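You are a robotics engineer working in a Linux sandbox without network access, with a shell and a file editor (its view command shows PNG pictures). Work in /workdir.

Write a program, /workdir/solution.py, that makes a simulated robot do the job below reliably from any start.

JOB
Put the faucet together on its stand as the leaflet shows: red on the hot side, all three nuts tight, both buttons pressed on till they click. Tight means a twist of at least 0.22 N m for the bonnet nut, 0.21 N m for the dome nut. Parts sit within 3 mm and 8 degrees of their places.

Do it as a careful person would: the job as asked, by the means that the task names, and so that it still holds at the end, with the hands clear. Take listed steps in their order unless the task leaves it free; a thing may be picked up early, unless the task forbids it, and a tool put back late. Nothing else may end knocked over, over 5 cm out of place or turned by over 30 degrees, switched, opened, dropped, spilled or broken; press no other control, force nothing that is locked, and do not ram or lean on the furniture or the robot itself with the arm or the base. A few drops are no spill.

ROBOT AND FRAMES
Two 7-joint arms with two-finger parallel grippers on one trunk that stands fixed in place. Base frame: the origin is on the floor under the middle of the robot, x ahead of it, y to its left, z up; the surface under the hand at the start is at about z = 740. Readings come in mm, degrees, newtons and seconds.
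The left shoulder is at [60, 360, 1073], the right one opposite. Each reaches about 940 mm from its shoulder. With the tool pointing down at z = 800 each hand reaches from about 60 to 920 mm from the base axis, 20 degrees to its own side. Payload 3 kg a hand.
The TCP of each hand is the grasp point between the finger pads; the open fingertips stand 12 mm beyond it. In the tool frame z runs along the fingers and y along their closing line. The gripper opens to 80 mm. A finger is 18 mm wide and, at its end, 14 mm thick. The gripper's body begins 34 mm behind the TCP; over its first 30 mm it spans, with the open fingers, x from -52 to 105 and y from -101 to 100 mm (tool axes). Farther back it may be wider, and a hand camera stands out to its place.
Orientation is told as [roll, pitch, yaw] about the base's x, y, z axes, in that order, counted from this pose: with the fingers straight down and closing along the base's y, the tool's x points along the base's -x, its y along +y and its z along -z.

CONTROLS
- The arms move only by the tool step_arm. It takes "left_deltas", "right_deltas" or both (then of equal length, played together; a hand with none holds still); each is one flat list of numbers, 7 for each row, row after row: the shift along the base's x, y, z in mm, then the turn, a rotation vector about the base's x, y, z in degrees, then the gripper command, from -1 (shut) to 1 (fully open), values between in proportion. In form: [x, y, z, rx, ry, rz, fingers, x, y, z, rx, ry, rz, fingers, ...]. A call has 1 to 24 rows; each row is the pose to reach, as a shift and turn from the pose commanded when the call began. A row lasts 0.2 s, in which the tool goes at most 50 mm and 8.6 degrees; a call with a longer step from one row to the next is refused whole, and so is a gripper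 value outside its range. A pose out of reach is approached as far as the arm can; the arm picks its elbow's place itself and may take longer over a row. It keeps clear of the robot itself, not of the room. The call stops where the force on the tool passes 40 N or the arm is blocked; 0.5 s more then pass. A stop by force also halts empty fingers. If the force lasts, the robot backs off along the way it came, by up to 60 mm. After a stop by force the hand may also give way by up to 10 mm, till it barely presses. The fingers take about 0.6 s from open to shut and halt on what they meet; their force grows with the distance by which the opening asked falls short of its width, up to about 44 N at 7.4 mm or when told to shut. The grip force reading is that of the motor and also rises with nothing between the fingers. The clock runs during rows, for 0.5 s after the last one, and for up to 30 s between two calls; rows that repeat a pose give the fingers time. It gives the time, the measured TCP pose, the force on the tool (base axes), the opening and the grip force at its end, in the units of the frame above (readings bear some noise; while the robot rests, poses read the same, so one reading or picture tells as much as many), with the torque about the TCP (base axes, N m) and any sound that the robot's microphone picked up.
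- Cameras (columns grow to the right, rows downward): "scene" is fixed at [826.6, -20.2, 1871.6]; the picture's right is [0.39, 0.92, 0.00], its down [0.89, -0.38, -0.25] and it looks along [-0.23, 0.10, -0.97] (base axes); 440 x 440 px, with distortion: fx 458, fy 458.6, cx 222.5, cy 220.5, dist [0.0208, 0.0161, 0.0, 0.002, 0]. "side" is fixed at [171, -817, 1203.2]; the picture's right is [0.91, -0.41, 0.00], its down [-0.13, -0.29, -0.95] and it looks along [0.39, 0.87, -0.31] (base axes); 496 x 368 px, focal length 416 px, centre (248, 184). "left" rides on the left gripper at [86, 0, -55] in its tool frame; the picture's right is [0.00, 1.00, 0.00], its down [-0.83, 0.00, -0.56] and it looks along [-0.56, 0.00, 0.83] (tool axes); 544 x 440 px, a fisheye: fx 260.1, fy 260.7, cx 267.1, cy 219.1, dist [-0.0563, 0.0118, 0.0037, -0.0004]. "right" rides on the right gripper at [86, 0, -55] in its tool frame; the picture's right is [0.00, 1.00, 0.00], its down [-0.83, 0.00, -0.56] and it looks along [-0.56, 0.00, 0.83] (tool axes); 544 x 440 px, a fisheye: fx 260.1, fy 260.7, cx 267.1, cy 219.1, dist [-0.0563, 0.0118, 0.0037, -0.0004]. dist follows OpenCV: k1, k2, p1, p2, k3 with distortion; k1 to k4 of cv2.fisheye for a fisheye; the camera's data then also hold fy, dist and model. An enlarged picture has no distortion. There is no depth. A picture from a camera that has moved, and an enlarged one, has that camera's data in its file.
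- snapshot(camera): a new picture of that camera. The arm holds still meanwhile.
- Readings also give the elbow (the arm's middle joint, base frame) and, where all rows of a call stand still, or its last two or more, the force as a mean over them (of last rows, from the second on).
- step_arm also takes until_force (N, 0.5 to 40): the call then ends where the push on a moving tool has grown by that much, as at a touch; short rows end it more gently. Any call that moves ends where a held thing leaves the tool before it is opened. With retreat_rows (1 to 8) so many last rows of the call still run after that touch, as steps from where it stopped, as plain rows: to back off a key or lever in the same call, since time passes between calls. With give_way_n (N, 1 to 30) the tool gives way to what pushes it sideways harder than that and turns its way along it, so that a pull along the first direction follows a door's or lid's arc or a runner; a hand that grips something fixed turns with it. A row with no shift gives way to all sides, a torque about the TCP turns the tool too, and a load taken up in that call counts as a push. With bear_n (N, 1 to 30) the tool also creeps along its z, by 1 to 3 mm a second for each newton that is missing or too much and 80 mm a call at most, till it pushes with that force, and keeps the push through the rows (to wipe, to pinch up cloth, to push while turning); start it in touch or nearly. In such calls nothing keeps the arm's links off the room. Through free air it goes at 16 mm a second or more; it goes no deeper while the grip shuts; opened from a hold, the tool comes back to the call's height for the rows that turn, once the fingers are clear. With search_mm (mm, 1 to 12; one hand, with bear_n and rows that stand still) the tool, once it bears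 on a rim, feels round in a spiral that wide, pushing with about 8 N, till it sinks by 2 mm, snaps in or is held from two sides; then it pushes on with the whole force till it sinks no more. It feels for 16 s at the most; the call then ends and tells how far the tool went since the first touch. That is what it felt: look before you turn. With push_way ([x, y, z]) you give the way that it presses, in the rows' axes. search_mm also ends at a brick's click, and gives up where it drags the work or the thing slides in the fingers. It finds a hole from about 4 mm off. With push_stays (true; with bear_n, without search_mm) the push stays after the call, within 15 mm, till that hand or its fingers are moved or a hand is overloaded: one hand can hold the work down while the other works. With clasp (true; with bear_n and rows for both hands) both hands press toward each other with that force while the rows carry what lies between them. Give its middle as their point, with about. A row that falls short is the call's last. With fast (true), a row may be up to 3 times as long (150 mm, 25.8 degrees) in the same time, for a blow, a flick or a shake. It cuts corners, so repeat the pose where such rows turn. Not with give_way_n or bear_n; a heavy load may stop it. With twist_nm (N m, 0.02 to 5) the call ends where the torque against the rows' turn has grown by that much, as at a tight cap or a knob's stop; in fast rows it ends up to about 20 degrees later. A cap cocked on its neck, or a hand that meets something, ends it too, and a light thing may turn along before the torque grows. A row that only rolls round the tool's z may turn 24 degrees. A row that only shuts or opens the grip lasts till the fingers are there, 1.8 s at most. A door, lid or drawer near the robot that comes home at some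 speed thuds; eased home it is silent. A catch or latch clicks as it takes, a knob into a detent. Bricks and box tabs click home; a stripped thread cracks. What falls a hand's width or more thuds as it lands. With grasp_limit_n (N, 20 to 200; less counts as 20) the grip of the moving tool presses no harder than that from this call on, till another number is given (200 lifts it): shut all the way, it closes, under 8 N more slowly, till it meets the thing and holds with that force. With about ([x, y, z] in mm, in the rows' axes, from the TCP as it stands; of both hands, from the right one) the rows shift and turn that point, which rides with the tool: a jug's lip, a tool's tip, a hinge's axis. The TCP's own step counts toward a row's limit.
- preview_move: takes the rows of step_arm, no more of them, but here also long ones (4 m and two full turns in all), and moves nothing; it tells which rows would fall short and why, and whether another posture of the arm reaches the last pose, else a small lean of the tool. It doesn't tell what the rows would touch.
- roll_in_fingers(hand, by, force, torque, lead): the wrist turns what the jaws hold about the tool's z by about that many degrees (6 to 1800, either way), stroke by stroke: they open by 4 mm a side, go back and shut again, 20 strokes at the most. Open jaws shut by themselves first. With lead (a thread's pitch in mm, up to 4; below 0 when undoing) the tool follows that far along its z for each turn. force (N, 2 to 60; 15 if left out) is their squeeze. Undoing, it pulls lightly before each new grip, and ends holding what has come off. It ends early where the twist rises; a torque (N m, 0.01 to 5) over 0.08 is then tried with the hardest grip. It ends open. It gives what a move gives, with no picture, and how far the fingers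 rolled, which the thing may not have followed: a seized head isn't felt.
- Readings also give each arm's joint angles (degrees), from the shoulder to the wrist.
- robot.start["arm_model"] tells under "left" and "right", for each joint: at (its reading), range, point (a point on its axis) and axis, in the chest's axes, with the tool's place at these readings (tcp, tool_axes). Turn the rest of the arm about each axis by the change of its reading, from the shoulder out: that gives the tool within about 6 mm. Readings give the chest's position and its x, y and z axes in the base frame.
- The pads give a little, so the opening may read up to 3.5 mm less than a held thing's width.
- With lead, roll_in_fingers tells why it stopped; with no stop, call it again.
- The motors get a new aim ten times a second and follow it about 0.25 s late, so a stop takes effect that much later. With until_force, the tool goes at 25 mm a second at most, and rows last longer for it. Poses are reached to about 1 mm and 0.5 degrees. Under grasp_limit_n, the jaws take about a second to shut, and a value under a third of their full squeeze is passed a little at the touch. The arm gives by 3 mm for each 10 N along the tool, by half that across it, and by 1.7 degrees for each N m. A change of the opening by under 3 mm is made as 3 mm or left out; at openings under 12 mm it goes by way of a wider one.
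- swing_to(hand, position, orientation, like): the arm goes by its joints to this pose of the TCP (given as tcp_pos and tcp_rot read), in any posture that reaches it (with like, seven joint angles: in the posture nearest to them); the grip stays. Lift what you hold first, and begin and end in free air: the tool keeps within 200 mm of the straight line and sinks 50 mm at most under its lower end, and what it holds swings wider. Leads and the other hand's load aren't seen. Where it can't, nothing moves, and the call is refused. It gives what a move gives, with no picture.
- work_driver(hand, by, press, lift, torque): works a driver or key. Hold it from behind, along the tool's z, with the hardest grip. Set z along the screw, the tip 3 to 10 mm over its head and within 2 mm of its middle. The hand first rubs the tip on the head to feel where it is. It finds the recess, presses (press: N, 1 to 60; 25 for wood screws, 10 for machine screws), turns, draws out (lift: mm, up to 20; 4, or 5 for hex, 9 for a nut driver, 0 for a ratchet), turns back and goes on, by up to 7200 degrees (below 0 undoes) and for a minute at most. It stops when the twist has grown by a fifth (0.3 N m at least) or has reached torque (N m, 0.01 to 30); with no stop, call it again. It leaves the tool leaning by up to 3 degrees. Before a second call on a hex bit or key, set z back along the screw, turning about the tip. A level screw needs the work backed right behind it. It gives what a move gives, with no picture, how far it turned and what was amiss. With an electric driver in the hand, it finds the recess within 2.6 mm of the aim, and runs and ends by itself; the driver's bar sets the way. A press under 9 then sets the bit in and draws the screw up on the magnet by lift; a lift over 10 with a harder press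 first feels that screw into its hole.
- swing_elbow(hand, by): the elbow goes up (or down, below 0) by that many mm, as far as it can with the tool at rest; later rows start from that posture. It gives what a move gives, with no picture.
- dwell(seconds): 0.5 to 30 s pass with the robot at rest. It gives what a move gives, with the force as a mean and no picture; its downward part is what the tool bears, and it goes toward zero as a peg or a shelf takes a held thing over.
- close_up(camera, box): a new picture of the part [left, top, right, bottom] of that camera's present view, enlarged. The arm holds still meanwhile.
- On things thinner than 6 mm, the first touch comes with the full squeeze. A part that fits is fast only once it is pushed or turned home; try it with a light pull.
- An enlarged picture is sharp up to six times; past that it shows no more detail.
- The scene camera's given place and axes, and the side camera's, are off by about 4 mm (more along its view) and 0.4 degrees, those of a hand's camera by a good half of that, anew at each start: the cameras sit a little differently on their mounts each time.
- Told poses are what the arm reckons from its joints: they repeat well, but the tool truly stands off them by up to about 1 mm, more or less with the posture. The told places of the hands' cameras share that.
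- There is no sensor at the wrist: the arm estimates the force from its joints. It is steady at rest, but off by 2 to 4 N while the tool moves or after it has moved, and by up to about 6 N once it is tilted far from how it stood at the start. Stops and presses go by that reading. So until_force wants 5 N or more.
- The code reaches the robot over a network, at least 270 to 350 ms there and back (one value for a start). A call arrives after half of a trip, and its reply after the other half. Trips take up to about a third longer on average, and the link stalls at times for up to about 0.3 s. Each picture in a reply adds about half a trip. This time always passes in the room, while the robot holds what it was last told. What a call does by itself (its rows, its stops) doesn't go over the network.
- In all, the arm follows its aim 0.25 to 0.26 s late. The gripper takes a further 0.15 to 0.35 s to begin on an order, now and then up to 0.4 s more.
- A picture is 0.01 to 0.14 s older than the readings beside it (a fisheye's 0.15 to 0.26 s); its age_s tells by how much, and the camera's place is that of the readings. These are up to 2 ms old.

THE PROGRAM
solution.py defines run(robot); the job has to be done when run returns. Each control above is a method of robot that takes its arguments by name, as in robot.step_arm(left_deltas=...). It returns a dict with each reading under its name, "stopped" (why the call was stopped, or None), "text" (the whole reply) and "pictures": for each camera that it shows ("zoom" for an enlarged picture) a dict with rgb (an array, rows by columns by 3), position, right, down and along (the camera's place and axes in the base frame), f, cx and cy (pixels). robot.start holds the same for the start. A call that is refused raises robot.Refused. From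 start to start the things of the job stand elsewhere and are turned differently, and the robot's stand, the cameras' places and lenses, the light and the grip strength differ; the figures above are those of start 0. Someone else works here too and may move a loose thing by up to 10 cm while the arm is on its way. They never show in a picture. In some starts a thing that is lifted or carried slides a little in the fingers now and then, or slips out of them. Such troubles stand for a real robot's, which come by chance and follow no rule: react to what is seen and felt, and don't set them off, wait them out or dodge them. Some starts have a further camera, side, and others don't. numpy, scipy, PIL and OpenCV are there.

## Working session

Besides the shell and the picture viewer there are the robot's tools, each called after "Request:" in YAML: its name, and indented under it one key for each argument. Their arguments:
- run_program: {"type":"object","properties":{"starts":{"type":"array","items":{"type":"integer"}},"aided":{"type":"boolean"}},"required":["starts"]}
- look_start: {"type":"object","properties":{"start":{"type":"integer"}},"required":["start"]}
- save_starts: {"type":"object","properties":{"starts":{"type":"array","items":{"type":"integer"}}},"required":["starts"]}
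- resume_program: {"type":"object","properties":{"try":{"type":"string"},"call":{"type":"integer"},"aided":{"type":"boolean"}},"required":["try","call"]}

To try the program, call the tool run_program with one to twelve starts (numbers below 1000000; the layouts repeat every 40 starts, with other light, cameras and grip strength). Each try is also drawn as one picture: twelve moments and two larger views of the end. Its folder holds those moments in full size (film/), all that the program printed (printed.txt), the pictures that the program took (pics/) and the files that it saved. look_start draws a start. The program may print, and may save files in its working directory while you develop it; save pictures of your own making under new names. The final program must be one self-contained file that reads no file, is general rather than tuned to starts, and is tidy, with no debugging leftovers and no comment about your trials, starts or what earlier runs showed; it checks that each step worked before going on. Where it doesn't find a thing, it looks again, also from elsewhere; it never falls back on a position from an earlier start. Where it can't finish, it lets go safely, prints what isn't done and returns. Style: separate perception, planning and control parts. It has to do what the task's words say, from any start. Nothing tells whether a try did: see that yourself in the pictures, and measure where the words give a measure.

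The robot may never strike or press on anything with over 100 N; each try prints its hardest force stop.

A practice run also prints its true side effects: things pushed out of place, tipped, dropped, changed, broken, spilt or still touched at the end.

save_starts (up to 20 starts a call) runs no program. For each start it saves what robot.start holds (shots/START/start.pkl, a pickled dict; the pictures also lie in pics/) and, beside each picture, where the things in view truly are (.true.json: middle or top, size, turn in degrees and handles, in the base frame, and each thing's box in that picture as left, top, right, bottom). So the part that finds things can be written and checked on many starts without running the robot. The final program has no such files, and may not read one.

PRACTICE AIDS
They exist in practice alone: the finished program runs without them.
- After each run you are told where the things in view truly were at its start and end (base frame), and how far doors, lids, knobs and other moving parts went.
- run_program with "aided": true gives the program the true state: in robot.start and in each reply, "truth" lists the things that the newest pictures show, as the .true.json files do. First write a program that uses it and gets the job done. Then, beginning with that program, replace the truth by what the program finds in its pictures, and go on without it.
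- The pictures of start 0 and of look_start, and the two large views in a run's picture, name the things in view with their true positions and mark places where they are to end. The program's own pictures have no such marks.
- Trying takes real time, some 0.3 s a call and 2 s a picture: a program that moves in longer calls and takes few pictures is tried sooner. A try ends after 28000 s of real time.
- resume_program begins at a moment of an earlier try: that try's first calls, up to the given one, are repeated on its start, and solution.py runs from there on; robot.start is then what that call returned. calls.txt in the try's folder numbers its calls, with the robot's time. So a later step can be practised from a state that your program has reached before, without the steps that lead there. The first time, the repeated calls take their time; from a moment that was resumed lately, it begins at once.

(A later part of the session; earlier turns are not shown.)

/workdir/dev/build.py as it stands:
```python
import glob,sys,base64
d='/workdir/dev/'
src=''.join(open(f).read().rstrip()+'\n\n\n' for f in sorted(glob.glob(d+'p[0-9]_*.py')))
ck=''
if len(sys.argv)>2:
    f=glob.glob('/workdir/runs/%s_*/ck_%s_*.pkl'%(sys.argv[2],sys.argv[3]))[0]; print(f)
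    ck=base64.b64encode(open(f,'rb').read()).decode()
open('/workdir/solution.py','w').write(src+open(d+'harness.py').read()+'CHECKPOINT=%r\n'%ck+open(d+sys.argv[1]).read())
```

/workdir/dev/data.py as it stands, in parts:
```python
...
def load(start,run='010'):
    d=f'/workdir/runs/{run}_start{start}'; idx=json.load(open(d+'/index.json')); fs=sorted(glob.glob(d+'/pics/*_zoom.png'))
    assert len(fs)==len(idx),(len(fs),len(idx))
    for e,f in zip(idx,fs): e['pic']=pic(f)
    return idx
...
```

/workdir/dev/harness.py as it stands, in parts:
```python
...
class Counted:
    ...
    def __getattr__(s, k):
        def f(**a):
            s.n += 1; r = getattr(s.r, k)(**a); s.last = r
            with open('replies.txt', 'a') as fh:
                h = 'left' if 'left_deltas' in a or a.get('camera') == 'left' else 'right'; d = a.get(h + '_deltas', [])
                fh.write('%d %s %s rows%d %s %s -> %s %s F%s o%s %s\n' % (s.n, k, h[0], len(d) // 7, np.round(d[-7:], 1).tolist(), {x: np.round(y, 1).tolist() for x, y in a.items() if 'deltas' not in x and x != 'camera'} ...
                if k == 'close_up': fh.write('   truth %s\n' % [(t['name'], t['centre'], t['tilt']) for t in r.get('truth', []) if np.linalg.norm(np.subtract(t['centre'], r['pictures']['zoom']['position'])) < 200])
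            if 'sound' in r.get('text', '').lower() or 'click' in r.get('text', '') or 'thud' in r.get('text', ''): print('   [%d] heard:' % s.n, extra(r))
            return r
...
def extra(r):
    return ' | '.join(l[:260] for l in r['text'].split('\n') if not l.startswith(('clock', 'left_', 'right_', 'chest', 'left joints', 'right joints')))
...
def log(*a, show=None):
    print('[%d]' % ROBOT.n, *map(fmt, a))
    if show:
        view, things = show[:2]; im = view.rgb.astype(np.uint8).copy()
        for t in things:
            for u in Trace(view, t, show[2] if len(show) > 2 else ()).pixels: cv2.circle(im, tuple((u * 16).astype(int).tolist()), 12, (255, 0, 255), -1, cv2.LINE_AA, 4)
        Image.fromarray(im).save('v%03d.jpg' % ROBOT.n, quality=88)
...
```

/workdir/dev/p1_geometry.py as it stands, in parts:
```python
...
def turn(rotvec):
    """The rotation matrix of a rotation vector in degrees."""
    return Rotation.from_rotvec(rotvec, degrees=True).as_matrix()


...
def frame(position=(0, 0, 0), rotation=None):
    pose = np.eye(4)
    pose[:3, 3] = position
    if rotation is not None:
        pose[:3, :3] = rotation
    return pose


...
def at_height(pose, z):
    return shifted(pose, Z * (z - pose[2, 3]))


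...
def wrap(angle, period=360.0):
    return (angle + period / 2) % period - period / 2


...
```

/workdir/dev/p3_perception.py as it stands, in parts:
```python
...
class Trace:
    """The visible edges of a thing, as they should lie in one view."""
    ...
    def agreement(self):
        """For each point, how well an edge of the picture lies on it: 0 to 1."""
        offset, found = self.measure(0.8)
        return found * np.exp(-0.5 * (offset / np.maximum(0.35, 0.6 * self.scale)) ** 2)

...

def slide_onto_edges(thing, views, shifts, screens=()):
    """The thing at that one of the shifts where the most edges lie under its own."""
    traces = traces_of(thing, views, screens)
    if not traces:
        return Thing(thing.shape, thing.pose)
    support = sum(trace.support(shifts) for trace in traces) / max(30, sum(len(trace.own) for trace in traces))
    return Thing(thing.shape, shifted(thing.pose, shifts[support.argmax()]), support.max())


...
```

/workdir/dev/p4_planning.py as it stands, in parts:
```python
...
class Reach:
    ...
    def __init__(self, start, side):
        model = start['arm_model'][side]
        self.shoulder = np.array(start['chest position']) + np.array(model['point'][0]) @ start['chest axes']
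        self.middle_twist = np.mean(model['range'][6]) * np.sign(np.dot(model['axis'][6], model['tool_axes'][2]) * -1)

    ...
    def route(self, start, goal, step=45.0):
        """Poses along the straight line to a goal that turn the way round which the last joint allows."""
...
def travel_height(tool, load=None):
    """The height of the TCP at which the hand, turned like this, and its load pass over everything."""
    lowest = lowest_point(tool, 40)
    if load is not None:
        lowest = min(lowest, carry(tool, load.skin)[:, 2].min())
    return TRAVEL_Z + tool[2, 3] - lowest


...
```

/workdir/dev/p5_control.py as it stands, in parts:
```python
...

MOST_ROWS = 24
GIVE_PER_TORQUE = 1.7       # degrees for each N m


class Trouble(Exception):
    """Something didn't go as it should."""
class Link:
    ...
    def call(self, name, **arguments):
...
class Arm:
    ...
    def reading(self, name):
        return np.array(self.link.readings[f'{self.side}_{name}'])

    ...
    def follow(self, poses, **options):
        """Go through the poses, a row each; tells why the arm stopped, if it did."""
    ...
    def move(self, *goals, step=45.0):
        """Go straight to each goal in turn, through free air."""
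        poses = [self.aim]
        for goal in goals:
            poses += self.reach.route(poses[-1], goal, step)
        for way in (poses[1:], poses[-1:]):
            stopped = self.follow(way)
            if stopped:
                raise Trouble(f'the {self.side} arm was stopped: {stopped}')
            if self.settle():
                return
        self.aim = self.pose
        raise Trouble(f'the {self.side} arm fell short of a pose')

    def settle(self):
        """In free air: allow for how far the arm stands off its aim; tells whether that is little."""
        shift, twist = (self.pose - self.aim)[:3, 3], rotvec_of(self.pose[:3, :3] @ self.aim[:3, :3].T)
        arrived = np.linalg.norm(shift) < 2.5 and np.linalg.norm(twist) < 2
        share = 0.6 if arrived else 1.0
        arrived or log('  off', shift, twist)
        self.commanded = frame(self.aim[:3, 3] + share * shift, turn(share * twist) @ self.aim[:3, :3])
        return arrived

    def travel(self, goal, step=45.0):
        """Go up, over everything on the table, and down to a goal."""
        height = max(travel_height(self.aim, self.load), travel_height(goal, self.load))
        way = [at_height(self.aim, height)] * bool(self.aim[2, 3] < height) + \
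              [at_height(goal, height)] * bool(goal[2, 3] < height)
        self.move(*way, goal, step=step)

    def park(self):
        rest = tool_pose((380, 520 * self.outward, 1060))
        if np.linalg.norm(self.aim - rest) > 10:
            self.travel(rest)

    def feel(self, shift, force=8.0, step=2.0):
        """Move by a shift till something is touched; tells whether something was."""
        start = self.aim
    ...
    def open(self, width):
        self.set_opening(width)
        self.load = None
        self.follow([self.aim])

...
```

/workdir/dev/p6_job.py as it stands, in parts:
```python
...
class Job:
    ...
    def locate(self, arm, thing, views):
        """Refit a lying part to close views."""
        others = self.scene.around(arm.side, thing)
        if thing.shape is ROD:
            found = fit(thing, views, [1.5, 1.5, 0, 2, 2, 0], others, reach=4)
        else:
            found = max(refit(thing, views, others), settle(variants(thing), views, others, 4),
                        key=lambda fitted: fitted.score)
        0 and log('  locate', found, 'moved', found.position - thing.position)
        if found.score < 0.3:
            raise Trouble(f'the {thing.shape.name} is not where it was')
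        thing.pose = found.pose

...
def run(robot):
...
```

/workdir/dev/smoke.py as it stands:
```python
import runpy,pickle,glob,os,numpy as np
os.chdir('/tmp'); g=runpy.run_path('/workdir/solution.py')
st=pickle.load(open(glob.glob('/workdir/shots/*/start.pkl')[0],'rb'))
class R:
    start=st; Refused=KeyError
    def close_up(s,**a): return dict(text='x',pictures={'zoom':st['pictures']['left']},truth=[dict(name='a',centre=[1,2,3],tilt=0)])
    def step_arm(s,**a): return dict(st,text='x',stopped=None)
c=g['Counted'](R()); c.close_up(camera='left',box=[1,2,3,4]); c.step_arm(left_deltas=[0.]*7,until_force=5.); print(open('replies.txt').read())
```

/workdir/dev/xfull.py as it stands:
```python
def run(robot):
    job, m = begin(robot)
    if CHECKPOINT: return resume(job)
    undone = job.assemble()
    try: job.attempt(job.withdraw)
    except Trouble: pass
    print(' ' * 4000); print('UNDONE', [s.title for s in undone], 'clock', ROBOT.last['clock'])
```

```bash
cd /workdir; for s in 5 8; do echo == $s; grep -an -B7 -A2 "left the tool\|leaves\|slip\|has left" runs/041_start$s/replies.txt | grep -av truth | cut -c1-250 | head -40; done
```

```text
== 5
268-215 step_arm l rows1 [0.0, 0.0, 0.0, 0.0, 0.0, 0.0, -1.0] {'grasp_limit_n': 200.0} -> [906.4, 286.2, 789.2] [0.2, -28.0, -15.3] F[0.4, -1.7, 1.1] o7.2 
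269-216 close_up l rows0 [] {'box': [145, 129, 390, 374]} -> None None FNone oNone 
271-217 step_arm l rows2 [0.0, 0.0, 30.0, 0.0, 0.0, 0.0, -1.0] {} -> [906.4, 285.7, 818.4] [0.2, -27.9, -15.3] F[1.0, -1.0, 0.2] o0.0 
272-218 close_up l rows0 [] {'box': [146, 129, 391, 375]} -> None None FNone oNone 
274:219 step_arm l rows19 [-518.7, -224.1, 28.1, 0.0, -0.1, -30.1, -1.0] {} -> [906.4, 285.8, 824.4] [0.2, -28.0, -15.3] F[0.6, -1.1, 1.0] o0.0 stopped in row 1 (left hand): the held thing left the tool
275-220 step_arm l rows1 [0.0, 0.0, 0.0, 0.0, 0.0, 0.0, -0.9] {} -> [906.3, 285.7, 824.3] [0.2, -28.0, -15.3] F[2.1, 0.3, 0.7] o4.0 
276-221 step_arm l rows5 [0.0, 0.0, 80.5, 0.0, 0.0, 0.0, -0.9] {} -> [906.6, 286.1, 904.9] [0.2, -28.0, -15.3] F[0.8, -1.4, -0.5] o4.0 
--
785-688 step_arm r rows9 [-0.0, 0.4, -35.7, 0.2, -0.1, -0.0, -0.2] {'until_force': 12} -> [626.1, -230.7, 756.8] [3.0, 3.4, 81.0] F[-0.1, 0.0, 1.3] o31.9 
786-689 step_arm r rows1 [0.0, 0.0, 0.0, 0.0, 0.0, 0.0, -1.0] {'grasp_limit_n': 200.0} -> [626.1, -231.1, 756.5] [3.0, 3.4, 81.0] F[-0.2, 0.2, 1.1] o18.8 
787-690 close_up r rows0 [] {'box': [165, 193, 367, 395]} -> None None FNone oNone 
789-691 step_arm r rows2 [0.0, 0.0, 30.0, 0.0, 0.0, 0.0, -1.0] {} -> [626.0, -231.2, 786.9] [3.1, 3.3, 81.0] F[-0.3, -0.2, -0.4] o18.8 
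790-692 close_up r rows0 [] {'box': [165, 193, 367, 395]} -> None None FNone oNone 
792:693 step_arm r rows13 [-270.1, 68.4, 31.5, -3.3, -3.1, 46.7, -1.0] {} -> [574.5, -217.7, 914.9] [1.8, 3.8, 90.1] F[-0.7, 0.2, 1.5] o0.0 heard: thud, thud | stopped in row 5 (right hand): the held thing left the tool
793-694 step_arm l rows1 [0.2, -0.1, -0.2, 0.2, 0.0, -0.1, 0.2] {} -> [379.9, 519.9, 1060.6] [-0.2, 0.1, 0.0] F[-1.1, -2.2, -0.8] o48.8 
794-695 step_arm r rows1 [0.0, 0.0, 0.0, 0.0, 0.0, 0.0, -0.9] {} -> [574.7, -217.7, 914.6] [1.9, 3.8, 90.1] F[-0.8, 0.0, 1.3] o4.0 
== 8
261-209 step_arm l rows1 [0.2, -0.2, -0.4, -0.1, 0.2, 0.1, -0.5] {} -> [673.6, 342.9, 816.9] [0.3, -0.1, -44.7] F[1.4, -0.7, -0.4] o20.5 
262-210 step_arm l rows8 [0.2, -0.1, -29.3, -0.1, 0.2, -0.2, -0.5] {'until_force': 12} -> [674.3, 343.4, 787.6] [-0.2, 0.1, -44.7] F[0.1, -0.5, -0.5] o20.5 
263-211 close_up l rows0 [] {'box': [151, 154, 380, 383]} -> None None FNone oNone 
265-212 step_arm l rows1 [0.0, 0.0, 0.0, 0.0, 0.0, 0.0, -1.0] {'grasp_limit_n': 200.0} -> [674.2, 343.3, 787.7] [-0.2, 0.1, -45.2] F[0.0, -0.4, -0.4] o8.1 
266-213 close_up l rows0 [] {'box': [152, 154, 382, 384]} -> None None FNone oNone 
268:214 step_arm l rows2 [0.0, 0.0, 30.0, 0.0, 0.0, 0.0, -1.0] {} -> [673.6, 342.4, 817.6] [-0.2, 0.1, -45.2] F[1.0, -1.3, 1.3] o0.0 stopped in row 2 (left hand): the held thing left the tool
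269-215 step_arm l rows1 [0.0, 0.0, 0.0, 0.0, 0.0, 0.0, -0.9] {} -> [673.8, 342.3, 817.5] [-0.2, 0.1, -45.2] F[1.0, -1.3, 0.9] o4.0 
270-216 step_arm l rows5 [0.0, 0.0, 84.5, 0.0, 0.0, 0.0, -0.9] {} -> [673.4, 342.2, 901.9] [-0.2, 0.1, -45.2] F[0.3, -0.1, -1.3] o4.0 
```

```bash
cd /workdir; cat mont.py; ls runs/042_start2/pics | grep -a "^15[0-9].*png\|^16[0-9].*png"; python mont.py --help 2>/dev/null | head -3
```

```text
import sys
from PIL import Image
def montage(files,out,cols,scale=1.0):
    ims=[Image.open(f).convert('RGB') for f in files]
    w=max(i.width for i in ims); h=max(i.height for i in ims)
    rows=(len(ims)+cols-1)//cols
    M=Image.new('RGB',(w*cols,h*rows))
    for k,i in enumerate(ims): M.paste(i,((k%cols)*w,(k//cols)*h))
    if scale!=1: M=M.resize((int(M.width*scale),int(M.height*scale)),Image.LANCZOS)
    M.save(out)
if __name__=='__main__':
    montage(sys.argv[4:],sys.argv[1],int(sys.argv[2]),float(sys.argv[3]))
150_zoom.png
153_zoom.png
155_zoom.png
162_zoom.png
166_zoom.png
167_zoom.png
169_zoom.png
```

```bash
cd /workdir; python mont.py /tmp/m1.png 3 0.7 runs/042_start2/pics/{150,153,155}_zoom.png
```

```text
(no output)
```

View /tmp/m1.png

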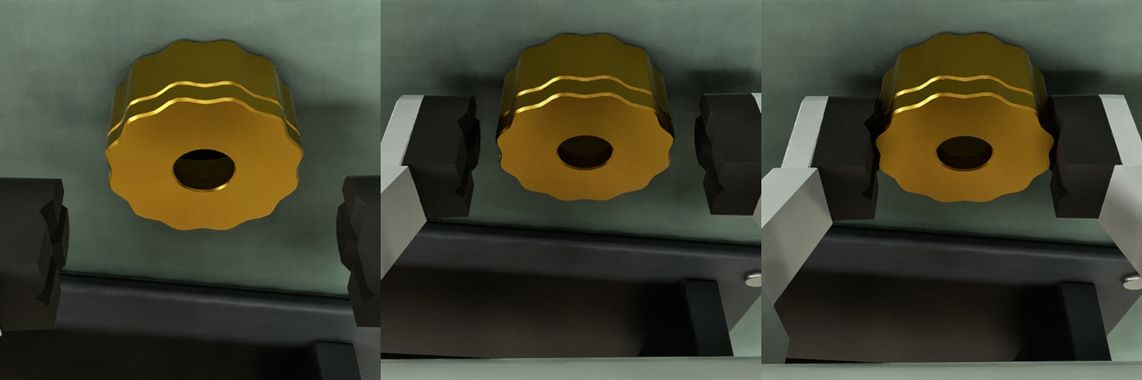

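```bash
cd /workdir; python - <<'E'
import json,glob,numpy as np,subprocess
fs=[]
for f in sorted(glob.glob('runs/042_start2/pics/*_zoom.json')):
    p=np.array(json.load(open(f))['position'])
    if np.hypot(p[0]-479,p[1]-197)<15: print(f,p); fs.append(f.replace('.json','.png'))
subprocess.run(['python','mont.py','/tmp/m1.png','3','0.7',*fs])
E
```

```text
runs/042_start2/pics/184_zoom.json [478.7 196.3 963.7]
runs/042_start2/pics/185_zoom.json [478.5 196.  963.6]
runs/042_start2/pics/188_zoom.json [478.5 196.7 826.9]
```

View /tmp/m1.png

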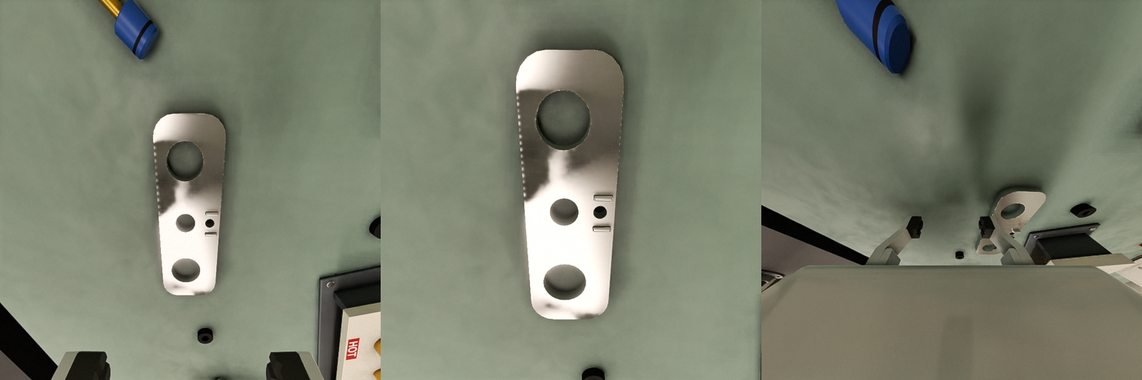

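```bash
cd /workdir/dev; python - <<'E'
import re
def sub(f,a,b):
    s=open(f).read(); assert s.count(a)==1,(f,a,s.count(a)); open(f,'w').write(s.replace(a,b))
sub('p5_control.py','''        poses = [self.aim]
        for goal in goals:
            poses += self.reach.route(poses[-1], goal, step)
        for way in (poses[1:], poses[-1:]):
            stopped = self.follow(way)
            if stopped:
                raise Trouble(f'the {self.side} arm was stopped: {stopped}')
            if self.settle():
                return
        self.aim = self.pose
        raise Trouble(f'the {self.side} arm fell short of a pose')
''','''        for way in (goals, goals[-1:]):
            poses = [self.aim]
            for goal in way:
                poses += self.reach.route(poses[-1], goal, step)
            stopped = self.follow(poses[1:])
            if stopped:
                raise Trouble(f'the {self.side} arm was stopped: {stopped}')
            if self.settle():
                return
            if np.linalg.norm((self.pose - self.aim)[:3, 3]) > 15:
                break
        self.aim = self.pose
        raise Trouble(f'the {self.side} arm fell short of a pose')
''')
sub('p5_control.py','''        arrived or log('  off', shift, twist)
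        self.commanded = frame(self.aim[:3, 3] + share * shift, turn(share * twist) @ self.aim[:3, :3])
        return arrived
''','''        arrived or log('  off', shift, twist)
        self.commanded = frame(self.aim[:3, 3] + share * shift, turn(share * twist) @ self.aim[:3, :3])
        if not arrived:
            self.aim = self.commanded
        return arrived

    def unwind(self):
        """If the shoulder's and the upper arm's joints have wound up against each other, swing them back."""
        joints = self.reading('joint angles')
        if max(abs(joints[0]), abs(joints[2])) > MOST_WINDING:
            log('  unwinding', joints)
            self.move(at_height(self.aim, max(self.aim[2, 3], travel_height(self.aim, self.load) + 110)))
            joints = self.reading('joint angles')
            like = [wrap(joints[0] + joints[2]), joints[1] * np.sign(np.cos(np.radians(joints[2]))), 0, *joints[3:]]
            self.link.call('swing_to', hand=self.side, position=self.reading('tcp_pos').tolist(),
                           orientation=self.reading('tcp_rot').tolist(), like=[float(angle) for angle in like])
            self.aim = self.commanded = self.pose
''')
sub('p5_control.py','''        height = max(travel_height(self.aim, self.load), travel_height(goal, self.load))
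        way =''','''        self.unwind()
        height = max(travel_height(self.aim, self.load), travel_height(goal, self.load))
        way =''')
sub('p5_control.py','''MOST_ROWS = 24
''','''MOST_ROWS = 24
MOST_WINDING = 110.0        # of the first and third joints
''')
sub('p6_job.py','''        if found.score < 0.3:
            raise Trouble(f'the {thing.shape.name} is not where it was')
        thing.pose''','''        log('  located', found.score, confirms(views[-1], found, others))
        if found.score < 0.3 or confirms(views[-1], found, others) < 0.12:
            raise Trouble(f'the {thing.shape.name} is not where it was')
        thing.pose''')
sub('p3_perception.py','''def slide_onto_edges(''','''def confirms(view, thing, screens=()):
    """The share of a thing's edges that a view bears out; 1 if it shows too few of them to tell."""
    trace = Trace(view, thing, screens)
    return trace.agreement().mean() if len(trace.own) >= 25 else 1.0


def slide_onto_edges(''')
sub('harness.py',"""r.get(h + '_opening'), extra(r)""","""(r.get(h + '_opening'), np.round(r.get(h + '_joint angles', [])).astype(int).tolist()), extra(r)""")
E
grep -n "settle()" p*.py; grep -n "0 and log" p*.py; python build.py xfull.py; python smoke.py
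```

```text
p5_control.py:90:            if self.settle():
p6_job.py:309:            arm.settle()
p6_job.py:84:        0 and log('  locate', found, 'moved', found.position - thing.position)
1 close_up l rows0 [] {'box': [1, 2, 3, 4]} -> None None FNone oNone 
   truth []
2 step_arm l rows1 [0.0, 0.0, 0.0, 0.0, 0.0, 0.0, 0.0] {'until_force': 5.0} -> [498.3, 264.7, 1145.9] [0.0, 0.0, 0.0] F[0.0, 0.0, 0.0] o80.0 x
1 close_up l rows0 [] {'box': [1, 2, 3, 4]} -> None None FNone oNone 
   truth []
2 step_arm l rows1 [0.0, 0.0, 0.0, 0.0, 0.0, 0.0, 0.0] {'until_force': 5.0} -> [498.3, 264.7, 1145.9] [0.0, 0.0, 0.0] F[0.0, 0.0, 0.0] o80.0 x
1 close_up l rows0 [] {'box': [1, 2, 3, 4]} -> None None FNone o(None, []) 
   truth []
2 step_arm l rows1 [0.0, 0.0, 0.0, 0.0, 0.0, 0.0, 0.0] {'until_force': 5.0} -> [498.3, 264.7, 1145.9] [0.0, 0.0, 0.0] F[0.0, 0.0, 0.0] o(80.0, [5, -20, 7, 129, 2, 71, 10]) x
```

```bash
cd /workdir/dev; sed -i 's/if np.linalg.norm((self.pose - self.aim)\[:3, 3\]) > 15:/if np.linalg.norm((self.pose - goals[-1])[:3, 3]) > 15:/' p5_control.py; sed -n 80,112p p5_control.py; python build.py xfull.py; rm -f /tmp/replies.txt; python smoke.py | tail -2
```

```text
    def move(self, *goals, step=45.0):
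        """Go straight to each goal in turn, through free air."""
        for way in (goals, goals[-1:]):
            poses = [self.aim]
            for goal in way:
                poses += self.reach.route(poses[-1], goal, step)
            stopped = self.follow(poses[1:])
            if stopped:
                raise Trouble(f'the {self.side} arm was stopped: {stopped}')
            if self.settle():
                return
            if np.linalg.norm((self.pose - goals[-1])[:3, 3]) > 15:
                break
        self.aim = self.pose
        raise Trouble(f'the {self.side} arm fell short of a pose')

    def settle(self):
        """In free air: allow for how far the arm stands off its aim; tells whether that is little."""
        shift, twist = (self.pose - self.aim)[:3, 3], rotvec_of(self.pose[:3, :3] @ self.aim[:3, :3].T)
        arrived = np.linalg.norm(shift) < 2.5 and np.linalg.norm(twist) < 2
        share = 0.6 if arrived else 1.0
        arrived or log('  off', shift, twist)
        self.commanded = frame(self.aim[:3, 3] + share * shift, turn(share * twist) @ self.aim[:3, :3])
        if not arrived:
            self.aim = self.commanded
        return arrived

    def unwind(self):
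        """If the shoulder's and the upper arm's joints have wound up against each other, swing them back."""
        joints = self.reading('joint angles')
        if max(abs(joints[0]), abs(joints[2])) > MOST_WINDING:
            log('  unwinding', joints)
2 step_arm l rows1 [0.0, 0.0, 0.0, 0.0, 0.0, 0.0, 0.0] {'until_force': 5.0} -> [498.3, 264.7, 1145.9] [0.0, 0.0, 0.0] F[0.0, 0.0, 0.0] o(80.0, [5, -20, 7, 129, 2, 71, 10]) x
```

Request:
run_program:
  starts: [4,5,6,7,8,9]
  aided: true

```text
start 4: the program crashed; ended at 549 s after 313 calls; force stops 0; side effects: none; picture: runs/043_start4/film.png
truly, at the start (base frame, mm): deck gasket middle [705.0, 248.0, 759.0], turned -102.0 degrees; deck plate middle [818.0, 123.0, 757.0], turned 77.0 degrees; valve seat middle [591.0, 348.0, 745.0], turned -2.0 degrees; red cartridge middle [736.0, -35.0, 770.0], turned 126.0 degrees; trim sleeve middle [910.0, -434.0, 755.0], turned 113.0 degrees; faucet handle middle [679.0, -440.0, 752.0], turned -73.0 degrees; valve seat middle [715.0, 9.0, 745.0], turned -156.0 degrees; blue cartridge middle [496.0, -48.0, 770.0], turned -179.0 degrees; trim sleeve middle [832.0, -401.0, 755.0], turned 61.0 degrees; faucet handle middle [443.0, -184.0, 752.0], turned -3.0 degrees; faucet spout middle [590.0, -425.0, 753.0], turned -83.0 degrees; lift rod middle [688.0, -254.0, 810.0], turned -105.0 degrees; bonnet nut middle [737.0, 109.0, 748.0], turned 75.0 degrees; red index button middle [437.0, -332.0, 745.0], turned -100.0 degrees; bonnet nut middle [542.0, 217.0, 748.0], turned -18.0 degrees; blue index button middle [763.0, -219.0, 745.0], turned 57.0 degrees
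truly, at the end (base frame, mm): deck gasket middle [629.0, -51.0, 791.0], turned -90.0 degrees; deck plate middle [628.0, -50.0, 800.0], turned -90.0 degrees; valve seat middle [624.0, 1.0, 799.0], turned -45.0 degrees; red cartridge middle [626.0, 1.0, 833.0], turned 169.0 degrees; trim sleeve middle [910.0, -434.0, 755.0], turned 113.0 degrees; faucet handle middle [679.0, -440.0, 752.0], turned -73.0 degrees; valve seat middle [625.0, -101.0, 799.0], turned 98.0 degrees; blue cartridge middle [626.0, -100.0, 833.0], turned 163.0 degrees; trim sleeve middle [832.0, -401.0, 755.0], turned 61.0 degrees; faucet handle middle [443.0, -184.0, 752.0], turned -3.0 degrees; faucet spout middle [590.0, -425.0, 753.0], turned -83.0 degrees; lift rod middle [688.0, -254.0, 810.0], turned -105.0 degrees; bonnet nut middle [737.0, 109.0, 748.0], turned 75.0 degrees; red index button middle [437.0, -332.0, 745.0], turned -100.0 degrees; bonnet nut middle [625.0, 1.0, 824.0], turned -45.0 degrees; blue index button middle [763.0, -219.0, 745.0], turned 57.0 degrees
t side right 4.80 clicks 0 ERR [ 1.1  0.  -4.5] tilt 0
Traceback (most recent call last):
  File "solution.py", line 1918, in run
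    undone = job.assemble()
  File "solution.py", line 1800, in assemble
    self.attempt(self.carry_out, step)
    ~~~~~~~~~~~~^^^^^^^^^^^^^^^^^^^^^^
  File "solution.py", line 1788, in attempt
    return action(*arguments)
  File "solution.py", line 1755, in carry_out
    self.screw(step, proud)
    ~~~~~~~~~~^^^^^^^^^^^^^
  File "solution.py", line 1724, in screw
    arm.follow([at(turned, angle) for angle in ((67.5, 45) if turned else ()) + (22.5, 0)], fast=True)
    ~~~~~~~~~~^^^^^^^^^^^^^^^^^^^^^^^^^^^^^^^^^^^^^^^^^^^^^^^^^^^^^^^^^^^^^^^^^^^^^^^^^^^^^^^^^^^^^^^^
  File "solution.py", line 1278, in follow
    reply = self.link.call('step_arm', **{f'{self.side}_deltas': self.rows(part)}, **options)
  File "solution.py", line 1224, in call
    reply = getattr(self.robot, name)(**arguments)
  File "solution.py", line 1836, in f
    fh.write('%d %s %s rows%d %s %s -> %s %s F%s o%s %s\n' % (s.n, k, h[0], len(d) // 7, np.round(d[-7:], 1).tolist(), {x: np.round(y, 1).tolist() for x, y in a.items() if 'deltas' not in x and x != 'camera'}, r.get(h + '_tcp_pos'), r.get(h + '_tcp_rot'), r.get(h + '_force'), (r.get(h + '_opening'), np.round(r.get(h + '_joint angles', [])).astype(int).tolist()), extra(r) if k != 'close_up' else ''))
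                                                                                                                           ~~~~~~~~^^^^^^
numpy._core._exceptions._UFuncOutputCastingError: Cannot cast ufunc 'multiply' output from dtype('float64') to dtype('bool') with casting rule 'same_kind'

start 5: the program crashed; ended at 575 s after 321 calls; force stops 1, the hardest at 40 N; side effects: none; picture: runs/043_start5/film.png
truly, at the start (base frame, mm): deck gasket middle [672.0, 263.0, 759.0], turned -92.0 degrees; deck plate middle [763.0, 427.0, 755.0], turned -173.0 degrees; valve seat middle [442.0, 26.0, 745.0], turned -89.0 degrees; red cartridge middle [910.0, 284.0, 770.0], turned 76.0 degrees; trim sleeve middle [832.0, -321.0, 755.0], turned 104.0 degrees; faucet handle middle [751.0, -91.0, 752.0], turned -146.0 degrees; valve seat middle [493.0, -15.0, 745.0], turned -142.0 degrees; blue cartridge middle [792.0, 94.0, 770.0], turned 139.0 degrees; trim sleeve middle [535.0, -313.0, 755.0], turned -93.0 degrees; faucet handle middle [683.0, -396.0, 752.0], turned 105.0 degrees; faucet spout middle [633.0, -270.0, 753.0], turned -108.0 degrees; lift rod middle [811.0, -210.0, 810.0], turned -81.0 degrees; bonnet nut middle [674.0, 409.0, 748.0], turned -35.0 degrees; red index button middle [881.0, -392.0, 745.0], turned -28.0 degrees; bonnet nut middle [720.0, 76.0, 748.0], turned 110.0 degrees; blue index button middle [424.0, -32.0, 745.0], turned -162.0 degrees
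truly, at the end (base frame, mm): deck gasket middle [629.0, 0.0, 791.0], turned -90.0 degrees; deck plate middle [629.0, -1.0, 800.0], turned -90.0 degrees; valve seat middle [625.0, 51.0, 799.0], turned -57.0 degrees; red cartridge middle [625.0, 51.0, 833.0], turned 43.0 degrees; trim sleeve middle [832.0, -321.0, 755.0], turned 104.0 degrees; faucet handle middle [751.0, -91.0, 752.0], turned -146.0 degrees; valve seat middle [625.0, -52.0, 799.0], turned -112.0 degrees; blue cartridge middle [625.0, -50.0, 833.0], turned 104.0 degrees; trim sleeve middle [535.0, -313.0, 755.0], turned -93.0 degrees; faucet handle middle [683.0, -396.0, 752.0], turned 105.0 degrees; faucet spout middle [633.0, -270.0, 753.0], turned -108.0 degrees; lift rod middle [811.0, -210.0, 810.0], turned -81.0 degrees; bonnet nut middle [625.0, 51.0, 824.0], turned -87.0 degrees; red index button middle [881.0, -392.0, 745.0], turned -28.0 degrees; bonnet nut middle [720.0, 76.0, 748.0], turned 110.0 degrees; blue index button middle [424.0, -32.0, 745.0], turned -162.0 degrees
t side right 4.90 clicks 0 ERR [ 0.5  0.5 -4.5] tilt 0
Traceback (most recent call last):
  File "solution.py", line 1918, in run
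    undone = job.assemble()
  File "solution.py", line 1800, in assemble
    self.attempt(self.carry_out, step)
    ~~~~~~~~~~~~^^^^^^^^^^^^^^^^^^^^^^
  File "solution.py", line 1788, in attempt
    return action(*arguments)
  File "solution.py", line 1755, in carry_out
    self.screw(step, proud)
    ~~~~~~~~~~^^^^^^^^^^^^^
  File "solution.py", line 1724, in screw
    arm.follow([at(turned, angle) for angle in ((67.5, 45) if turned else ()) + (22.5, 0)], fast=True)
    ~~~~~~~~~~^^^^^^^^^^^^^^^^^^^^^^^^^^^^^^^^^^^^^^^^^^^^^^^^^^^^^^^^^^^^^^^^^^^^^^^^^^^^^^^^^^^^^^^^
  File "solution.py", line 1278, in follow
    reply = self.link.call('step_arm', **{f'{self.side}_deltas': self.rows(part)}, **options)
  File "solution.py", line 1224, in call
    reply = getattr(self.robot, name)(**arguments)
  File "solution.py", line 1836, in f
    fh.write('%d %s %s rows%d %s %s -> %s %s F%s o%s %s\n' % (s.n, k, h[0], len(d) // 7, np.round(d[-7:], 1).tolist(), {x: np.round(y, 1).tolist() for x, y in a.items() if 'deltas' not in x and x != 'camera'}, r.get(h + '_tcp_pos'), r.get(h + '_tcp_rot'), r.get(h + '_force'), (r.get(h + '_opening'), np.round(r.get(h + '_joint angles', [])).astype(int).tolist()), extra(r) if k != 'close_up' else ''))
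                                                                                                                           ~~~~~~~~^^^^^^
numpy._core._exceptions._UFuncOutputCastingError: Cannot cast ufunc 'multiply' output from dtype('float64') to dtype('bool') with casting rule 'same_kind'

start 6: the program crashed; ended at 549 s after 315 calls; force stops 0; side effects: none; picture: runs/043_start6/film.png
truly, at the start (base frame, mm): deck gasket middle [761.0, 311.0, 759.0], turned -119.0 degrees; deck plate middle [407.0, 243.0, 747.0], turned -121.0 degrees; valve seat middle [502.0, 120.0, 745.0], turned 4.0 degrees; red cartridge middle [699.0, 171.0, 770.0], turned -110.0 degrees; trim sleeve middle [748.0, -464.0, 755.0], turned 145.0 degrees; faucet handle middle [509.0, -156.0, 752.0], turned 167.0 degrees; valve seat middle [520.0, -63.0, 745.0], turned 172.0 degrees; blue cartridge middle [517.0, 33.0, 770.0], turned 118.0 degrees; trim sleeve middle [728.0, -348.0, 755.0], turned -42.0 degrees; faucet handle middle [515.0, -266.0, 752.0], turned 164.0 degrees; faucet spout middle [746.0, 59.0, 753.0], turned -44.0 degrees; lift rod middle [761.0, -209.0, 810.0], turned -93.0 degrees; bonnet nut middle [635.0, 297.0, 748.0], turned 139.0 degrees; red index button middle [712.0, -107.0, 745.0], turned 143.0 degrees; bonnet nut middle [352.0, 242.0, 748.0], turned -54.0 degrees; blue index button middle [827.0, -146.0, 745.0], turned 27.0 degrees
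truly, at the end (base frame, mm): deck gasket middle [629.0, -1.0, 791.0], turned -90.0 degrees; deck plate middle [629.0, 0.0, 800.0], turned -90.0 degrees; valve seat middle [624.0, 51.0, 799.0], turned 20.0 degrees; red cartridge middle [626.0, 51.0, 833.0], turned -111.0 degrees; trim sleeve middle [748.0, -464.0, 755.0], turned 145.0 degrees; faucet handle middle [509.0, -156.0, 752.0], turned 167.0 degrees; valve seat middle [625.0, -52.0, 799.0], turned -155.0 degrees; blue cartridge middle [626.0, -50.0, 833.0], turned 76.0 degrees; trim sleeve middle [728.0, -348.0, 755.0], turned -42.0 degrees; faucet handle middle [515.0, -266.0, 752.0], turned 164.0 degrees; faucet spout middle [746.0, 59.0, 753.0], turned -44.0 degrees; lift rod middle [761.0, -209.0, 810.0], turned -93.0 degrees; bonnet nut middle [635.0, 297.0, 748.0], turned 139.0 degrees; red index button middle [712.0, -107.0, 745.0], turned 143.0 degrees; bonnet nut middle [625.0, 51.0, 824.0], turned -77.0 degrees; blue index button middle [827.0, -146.0, 745.0], turned 27.0 degrees
t side right 4.50 clicks 0 ERR [ 0.8 -1.1 -4.5] tilt 0
Traceback (most recent call last):
  File "solution.py", line 1918, in run
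    undone = job.assemble()
  File "solution.py", line 1800, in assemble
    self.attempt(self.carry_out, step)
    ~~~~~~~~~~~~^^^^^^^^^^^^^^^^^^^^^^
  File "solution.py", line 1788, in attempt
    return action(*arguments)
  File "solution.py", line 1755, in carry_out
    self.screw(step, proud)
    ~~~~~~~~~~^^^^^^^^^^^^^
  File "solution.py", line 1724, in screw
    arm.follow([at(turned, angle) for angle in ((67.5, 45) if turned else ()) + (22.5, 0)], fast=True)
    ~~~~~~~~~~^^^^^^^^^^^^^^^^^^^^^^^^^^^^^^^^^^^^^^^^^^^^^^^^^^^^^^^^^^^^^^^^^^^^^^^^^^^^^^^^^^^^^^^^
  File "solution.py", line 1278, in follow
    reply = self.link.call('step_arm', **{f'{self.side}_deltas': self.rows(part)}, **options)
  File "solution.py", line 1224, in call
    reply = getattr(self.robot, name)(**arguments)
  File "solution.py", line 1836, in f
    fh.write('%d %s %s rows%d %s %s -> %s %s F%s o%s %s\n' % (s.n, k, h[0], len(d) // 7, np.round(d[-7:], 1).tolist(), {x: np.round(y, 1).tolist() for x, y in a.items() if 'deltas' not in x and x != 'camera'}, r.get(h + '_tcp_pos'), r.get(h + '_tcp_rot'), r.get(h + '_force'), (r.get(h + '_opening'), np.round(r.get(h + '_joint angles', [])).astype(int).tolist()), extra(r) if k != 'close_up' else ''))
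                                                                                                                           ~~~~~~~~^^^^^^
numpy._core._exceptions._UFuncOutputCastingError: Cannot cast ufunc 'multiply' output from dtype('float64') to dtype('bool') with casting rule 'same_kind'

start 7: the program crashed; ended at 469 s after 270 calls; force stops 0; side effects: fc cold is still touched; picture: runs/043_start7/film.png
truly, at the start (base frame, mm): deck gasket middle [574.0, 246.0, 759.0], turned -109.0 degrees; deck plate middle [474.0, 294.0, 756.0], turned 2.0 degrees; valve seat middle [369.0, -50.0, 745.0], turned -39.0 degrees; red cartridge middle [735.0, 21.0, 770.0], turned 150.0 degrees; trim sleeve middle [752.0, -298.0, 755.0], turned -70.0 degrees; faucet handle middle [831.0, -482.0, 752.0], turned -21.0 degrees; valve seat middle [424.0, -94.0, 745.0], turned 157.0 degrees; blue cartridge middle [803.0, 69.0, 770.0], turned 7.0 degrees; trim sleeve middle [816.0, -385.0, 755.0], turned -48.0 degrees; faucet handle middle [783.0, -65.0, 752.0], turned -71.0 degrees; faucet spout middle [559.0, -365.0, 753.0], turned -112.0 degrees; lift rod middle [782.0, -181.0, 810.0], turned -86.0 degrees; bonnet nut middle [827.0, 214.0, 748.0], turned 96.0 degrees; red index button middle [460.0, -262.0, 745.0], turned -19.0 degrees; bonnet nut middle [749.0, 296.0, 748.0], turned 26.0 degrees; blue index button middle [531.0, -232.0, 745.0], turned -55.0 degrees
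truly, at the end (base frame, mm): deck gasket middle [629.0, -1.0, 791.0], turned -90.0 degrees; deck plate middle [629.0, 0.0, 800.0], turned -90.0 degrees; valve seat middle [625.0, 52.0, 799.0], turned -69.0 degrees; red cartridge middle [626.0, 51.0, 833.0], turned 131.0 degrees; trim sleeve middle [752.0, -298.0, 755.0], turned -70.0 degrees; faucet handle middle [831.0, -482.0, 752.0], turned -21.0 degrees; valve seat middle [625.0, -51.0, 799.0], turned 112.0 degrees; blue cartridge middle [389.0, 0.0, 1037.0], turned -56.0 degrees; trim sleeve middle [816.0, -385.0, 755.0], turned -48.0 degrees; faucet handle middle [783.0, -65.0, 752.0], turned -71.0 degrees; faucet spout middle [559.0, -365.0, 753.0], turned -112.0 degrees; lift rod middle [782.0, -181.0, 810.0], turned -86.0 degrees; bonnet nut middle [827.0, 214.0, 748.0], turned 96.0 degrees; red index button middle [460.0, -262.0, 745.0], turned -19.0 degrees; bonnet nut middle [749.0, 296.0, 748.0], turned 26.0 degrees; blue index button middle [531.0, -232.0, 745.0], turned -55.0 degrees
918, in run
    undone = job.assemble()
  File "solution.py", line 1800, in assemble
    self.attempt(self.carry_out, step)
    ~~~~~~~~~~~~^^^^^^^^^^^^^^^^^^^^^^
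  File "solution.py", line 1788, in attempt
    return action(*arguments)
  File "solution.py", line 1749, in carry_out
    height = self.put_on(self.fetch(step), step)
  File "solution.py", line 1673, in put_on
    goal = shifted(self.hover(arm, step), offset)
                   ~~~~~~~~~~^^^^^^^^^^^
  File "solution.py", line 1666, in hover
    arm.travel(tool)
    ~~~~~~~~~~^^^^^^
  File "solution.py", line 1325, in travel
    self.unwind()
    ~~~~~~~~~~~^^
  File "solution.py", line 1319, in unwind
    self.link.call('swing_to', hand=self.side, position=self.reading('tcp_pos').tolist(),
    ~~~~~~~~~~~~~~^^^^^^^^^^^^^^^^^^^^^^^^^^^^^^^^^^^^^^^^^^^^^^^^^^^^^^^^^^^^^^^^^^^^^^^
                   orientation=self.reading('tcp_rot').tolist(), like=[float(angle) for angle in like])
                   ^^^^^^^^^^^^^^^^^^^^^^^^^^^^^^^^^^^^^^^^^^^^^^^^^^^^^^^^^^^^^^^^^^^^^^^^^^^^^^^^^^^^
  File "solution.py", line 1224, in call
    reply = getattr(self.robot, name)(**arguments)
  File "solution.py", line 1836, in f
    fh.write('%d %s %s rows%d %s %s -> %s %s F%s o%s %s\n' % (s.n, k, h[0], len(d) // 7, np.round(d[-7:], 1).tolist(), {x: np.round(y, 1).tolist() for x, y in a.items() if 'deltas' not in x and x != 'camera'}, r.get(h + '_tcp_pos'), r.get(h + '_tcp_rot'), r.get(h + '_force'), (r.get(h + '_opening'), np.round(r.get(h + '_joint angles', [])).astype(int).tolist()), extra(r) if k != 'close_up' else ''))
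                                                                                                                           ~~~~~~~~^^^^^^
    return _wrapfunc(a, 'round', decimals=decimals, out=out)
    return _wrapit(obj, method, *args, **kwds)
    result = getattr(arr, method)(*args, **kwds)
numpy._core._exceptions._UFuncNoLoopError: ufunc 'multiply' did not contain a loop with signature matching types (dtype('<U5'), dtype('float64')) -> None

start 8: the program crashed; ended at 540 s after 292 calls; force stops 1, the hardest at 40 N; side effects: none; picture: runs/043_start8/film.png
truly, at the start (base frame, mm): deck gasket middle [697.0, 218.0, 759.0], turned -81.0 degrees; deck plate middle [565.0, 312.0, 747.0], turned 98.0 degrees; valve seat middle [721.0, 40.0, 745.0], turned 101.0 degrees; red cartridge middle [674.0, 343.0, 770.0], turned 42.0 degrees; trim sleeve middle [421.0, -27.0, 755.0], turned 50.0 degrees; faucet handle middle [546.0, -95.0, 752.0], turned -60.0 degrees; valve seat middle [769.0, 338.0, 745.0], turned 26.0 degrees; blue cartridge middle [736.0, -36.0, 770.0], turned -79.0 degrees; trim sleeve middle [640.0, -443.0, 755.0], turned 34.0 degrees; faucet handle middle [650.0, -342.0, 752.0], turned 26.0 degrees; faucet spout middle [400.0, -231.0, 753.0], turned -168.0 degrees; lift rod middle [810.0, -220.0, 810.0], turned -93.0 degrees; bonnet nut middle [485.0, 107.0, 748.0], turned -116.0 degrees; red index button middle [810.0, -357.0, 745.0], turned -149.0 degrees; bonnet nut middle [439.0, 397.0, 748.0], turned 118.0 degrees; blue index button middle [692.0, -26.0, 745.0], turned -103.0 degrees
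truly, at the end (base frame, mm): deck gasket middle [628.0, 0.0, 792.0], turned -90.0 degrees; deck plate middle [628.0, -1.0, 800.0], turned -90.0 degrees; valve seat middle [625.0, -52.0, 799.0], turned -117.0 degrees; red cartridge middle [625.0, 52.0, 833.0], turned 26.0 degrees; trim sleeve middle [421.0, -27.0, 755.0], turned 50.0 degrees; faucet handle middle [546.0, -95.0, 752.0], turned -60.0 degrees; valve seat middle [625.0, 50.0, 799.0], turned 25.0 degrees; blue cartridge middle [625.0, -50.0, 833.0], turned -64.0 degrees; trim sleeve middle [640.0, -443.0, 755.0], turned 34.0 degrees; faucet handle middle [650.0, -342.0, 752.0], turned 26.0 degrees; faucet spout middle [400.0, -231.0, 753.0], turned -168.0 degrees; lift rod middle [810.0, -220.0, 810.0], turned -93.0 degrees; bonnet nut middle [485.0, 107.0, 748.0], turned -116.0 degrees; red index button middle [810.0, -357.0, 745.0], turned -149.0 degrees; bonnet nut middle [625.0, 51.0, 824.0], turned 74.0 degrees; blue index button middle [692.0, -26.0, 745.0], turned -103.0 degrees
t side right 4.40 clicks 0 ERR [ 0.4 -0.8 -4.5] tilt 0
Traceback (most recent call last):
  File "solution.py", line 1918, in run
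    undone = job.assemble()
  File "solution.py", line 1800, in assemble
    self.attempt(self.carry_out, step)
    ~~~~~~~~~~~~^^^^^^^^^^^^^^^^^^^^^^
  File "solution.py", line 1788, in attempt
    return action(*arguments)
  File "solution.py", line 1755, in carry_out
    self.screw(step, proud)
    ~~~~~~~~~~^^^^^^^^^^^^^
  File "solution.py", line 1724, in screw
    arm.follow([at(turned, angle) for angle in ((67.5, 45) if turned else ()) + (22.5, 0)], fast=True)
    ~~~~~~~~~~^^^^^^^^^^^^^^^^^^^^^^^^^^^^^^^^^^^^^^^^^^^^^^^^^^^^^^^^^^^^^^^^^^^^^^^^^^^^^^^^^^^^^^^^
  File "solution.py", line 1278, in follow
    reply = self.link.call('step_arm', **{f'{self.side}_deltas': self.rows(part)}, **options)
  File "solution.py", line 1224, in call
    reply = getattr(self.robot, name)(**arguments)
  File "solution.py", line 1836, in f
    fh.write('%d %s %s rows%d %s %s -> %s %s F%s o%s %s\n' % (s.n, k, h[0], len(d) // 7, np.round(d[-7:], 1).tolist(), {x: np.round(y, 1).tolist() for x, y in a.items() if 'deltas' not in x and x != 'camera'}, r.get(h + '_tcp_pos'), r.get(h + '_tcp_rot'), r.get(h + '_force'), (r.get(h + '_opening'), np.round(r.get(h + '_joint angles', [])).astype(int).tolist()), extra(r) if k != 'close_up' else ''))
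                                                                                                                           ~~~~~~~~^^^^^^
numpy._core._exceptions._UFuncOutputCastingError: Cannot cast ufunc 'multiply' output from dtype('float64') to dtype('bool') with casting rule 'same_kind'

start 9: the program crashed; ended at 146 s after 73 calls; force stops 0; side effects: fc gasket is still touched; picture: runs/043_start9/film.png
truly, at the start (base frame, mm): deck gasket middle [612.0, 186.0, 759.0], turned -88.0 degrees; deck plate middle [679.0, 36.0, 750.0], turned 4.0 degrees; valve seat middle [845.0, -43.0, 745.0], turned 88.0 degrees; red cartridge middle [798.0, -8.0, 770.0], turned 85.0 degrees; trim sleeve middle [448.0, -417.0, 755.0], turned -1.0 degrees; faucet handle middle [809.0, -104.0, 752.0], turned 70.0 degrees; valve seat middle [721.0, -21.0, 745.0], turned -151.0 degrees; blue cartridge middle [551.0, 196.0, 770.0], turned 125.0 degrees; trim sleeve middle [824.0, -522.0, 755.0], turned 123.0 degrees; faucet handle middle [462.0, -201.0, 752.0], turned 97.0 degrees; faucet spout middle [443.0, -31.0, 753.0], turned 6.0 degrees; lift rod middle [702.0, -322.0, 810.0], turned -71.0 degrees; bonnet nut middle [436.0, 135.0, 748.0], turned 130.0 degrees; red index button middle [685.0, -560.0, 745.0], turned 175.0 degrees; bonnet nut middle [717.0, -172.0, 748.0], turned -17.0 degrees; blue index button middle [849.0, -356.0, 745.0], turned -50.0 degrees
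truly, at the end (base frame, mm): deck gasket middle [390.0, 321.0, 1010.0], turned -30.0 degrees; deck plate middle [679.0, 36.0, 750.0], turned 4.0 degrees; valve seat middle [845.0, -43.0, 745.0], turned 88.0 degrees; red cartridge middle [798.0, -8.0, 770.0], turned 85.0 degrees; trim sleeve middle [448.0, -417.0, 755.0], turned -1.0 degrees; faucet handle middle [809.0, -104.0, 752.0], turned 70.0 degrees; valve seat middle [721.0, -21.0, 745.0], turned -151.0 degrees; blue cartridge middle [551.0, 196.0, 770.0], turned 125.0 degrees; trim sleeve middle [824.0, -522.0, 755.0], turned 123.0 degrees; faucet handle middle [462.0, -201.0, 752.0], turned 97.0 degrees; faucet spout middle [443.0, -31.0, 753.0], turned 6.0 degrees; lift rod middle [702.0, -322.0, 810.0], turned -71.0 degrees; bonnet nut middle [436.0, 135.0, 748.0], turned 130.0 degrees; red index button middle [685.0, -560.0, 745.0], turned 175.0 degrees; bonnet nut middle [717.0, -172.0, 748.0], turned -17.0 degrees; blue index button middle [849.0, -356.0, 745.0], turned -50.0 degrees
918, in run
    undone = job.assemble()
  File "solution.py", line 1800, in assemble
    self.attempt(self.carry_out, step)
    ~~~~~~~~~~~~^^^^^^^^^^^^^^^^^^^^^^
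  File "solution.py", line 1788, in attempt
    return action(*arguments)
  File "solution.py", line 1749, in carry_out
    height = self.put_on(self.fetch(step), step)
  File "solution.py", line 1673, in put_on
    goal = shifted(self.hover(arm, step), offset)
                   ~~~~~~~~~~^^^^^^^^^^^
  File "solution.py", line 1666, in hover
    arm.travel(tool)
    ~~~~~~~~~~^^^^^^
  File "solution.py", line 1325, in travel
    self.unwind()
    ~~~~~~~~~~~^^
  File "solution.py", line 1319, in unwind
    self.link.call('swing_to', hand=self.side, position=self.reading('tcp_pos').tolist(),
    ~~~~~~~~~~~~~~^^^^^^^^^^^^^^^^^^^^^^^^^^^^^^^^^^^^^^^^^^^^^^^^^^^^^^^^^^^^^^^^^^^^^^^
                   orientation=self.reading('tcp_rot').tolist(), like=[float(angle) for angle in like])
                   ^^^^^^^^^^^^^^^^^^^^^^^^^^^^^^^^^^^^^^^^^^^^^^^^^^^^^^^^^^^^^^^^^^^^^^^^^^^^^^^^^^^^
  File "solution.py", line 1224, in call
    reply = getattr(self.robot, name)(**arguments)
  File "solution.py", line 1836, in f
    fh.write('%d %s %s rows%d %s %s -> %s %s F%s o%s %s\n' % (s.n, k, h[0], len(d) // 7, np.round(d[-7:], 1).tolist(), {x: np.round(y, 1).tolist() for x, y in a.items() if 'deltas' not in x and x != 'camera'}, r.get(h + '_tcp_pos'), r.get(h + '_tcp_rot'), r.get(h + '_force'), (r.get(h + '_opening'), np.round(r.get(h + '_joint angles', [])).astype(int).tolist()), extra(r) if k != 'close_up' else ''))
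                                                                                                                           ~~~~~~~~^^^^^^
    return _wrapfunc(a, 'round', decimals=decimals, out=out)
    return _wrapit(obj, method, *args, **kwds)
    result = getattr(arr, method)(*args, **kwds)
numpy._core._exceptions._UFuncNoLoopError: ufunc 'multiply' did not contain a loop with signature matching types (dtype('<U4'), dtype('float64')) -> None
```

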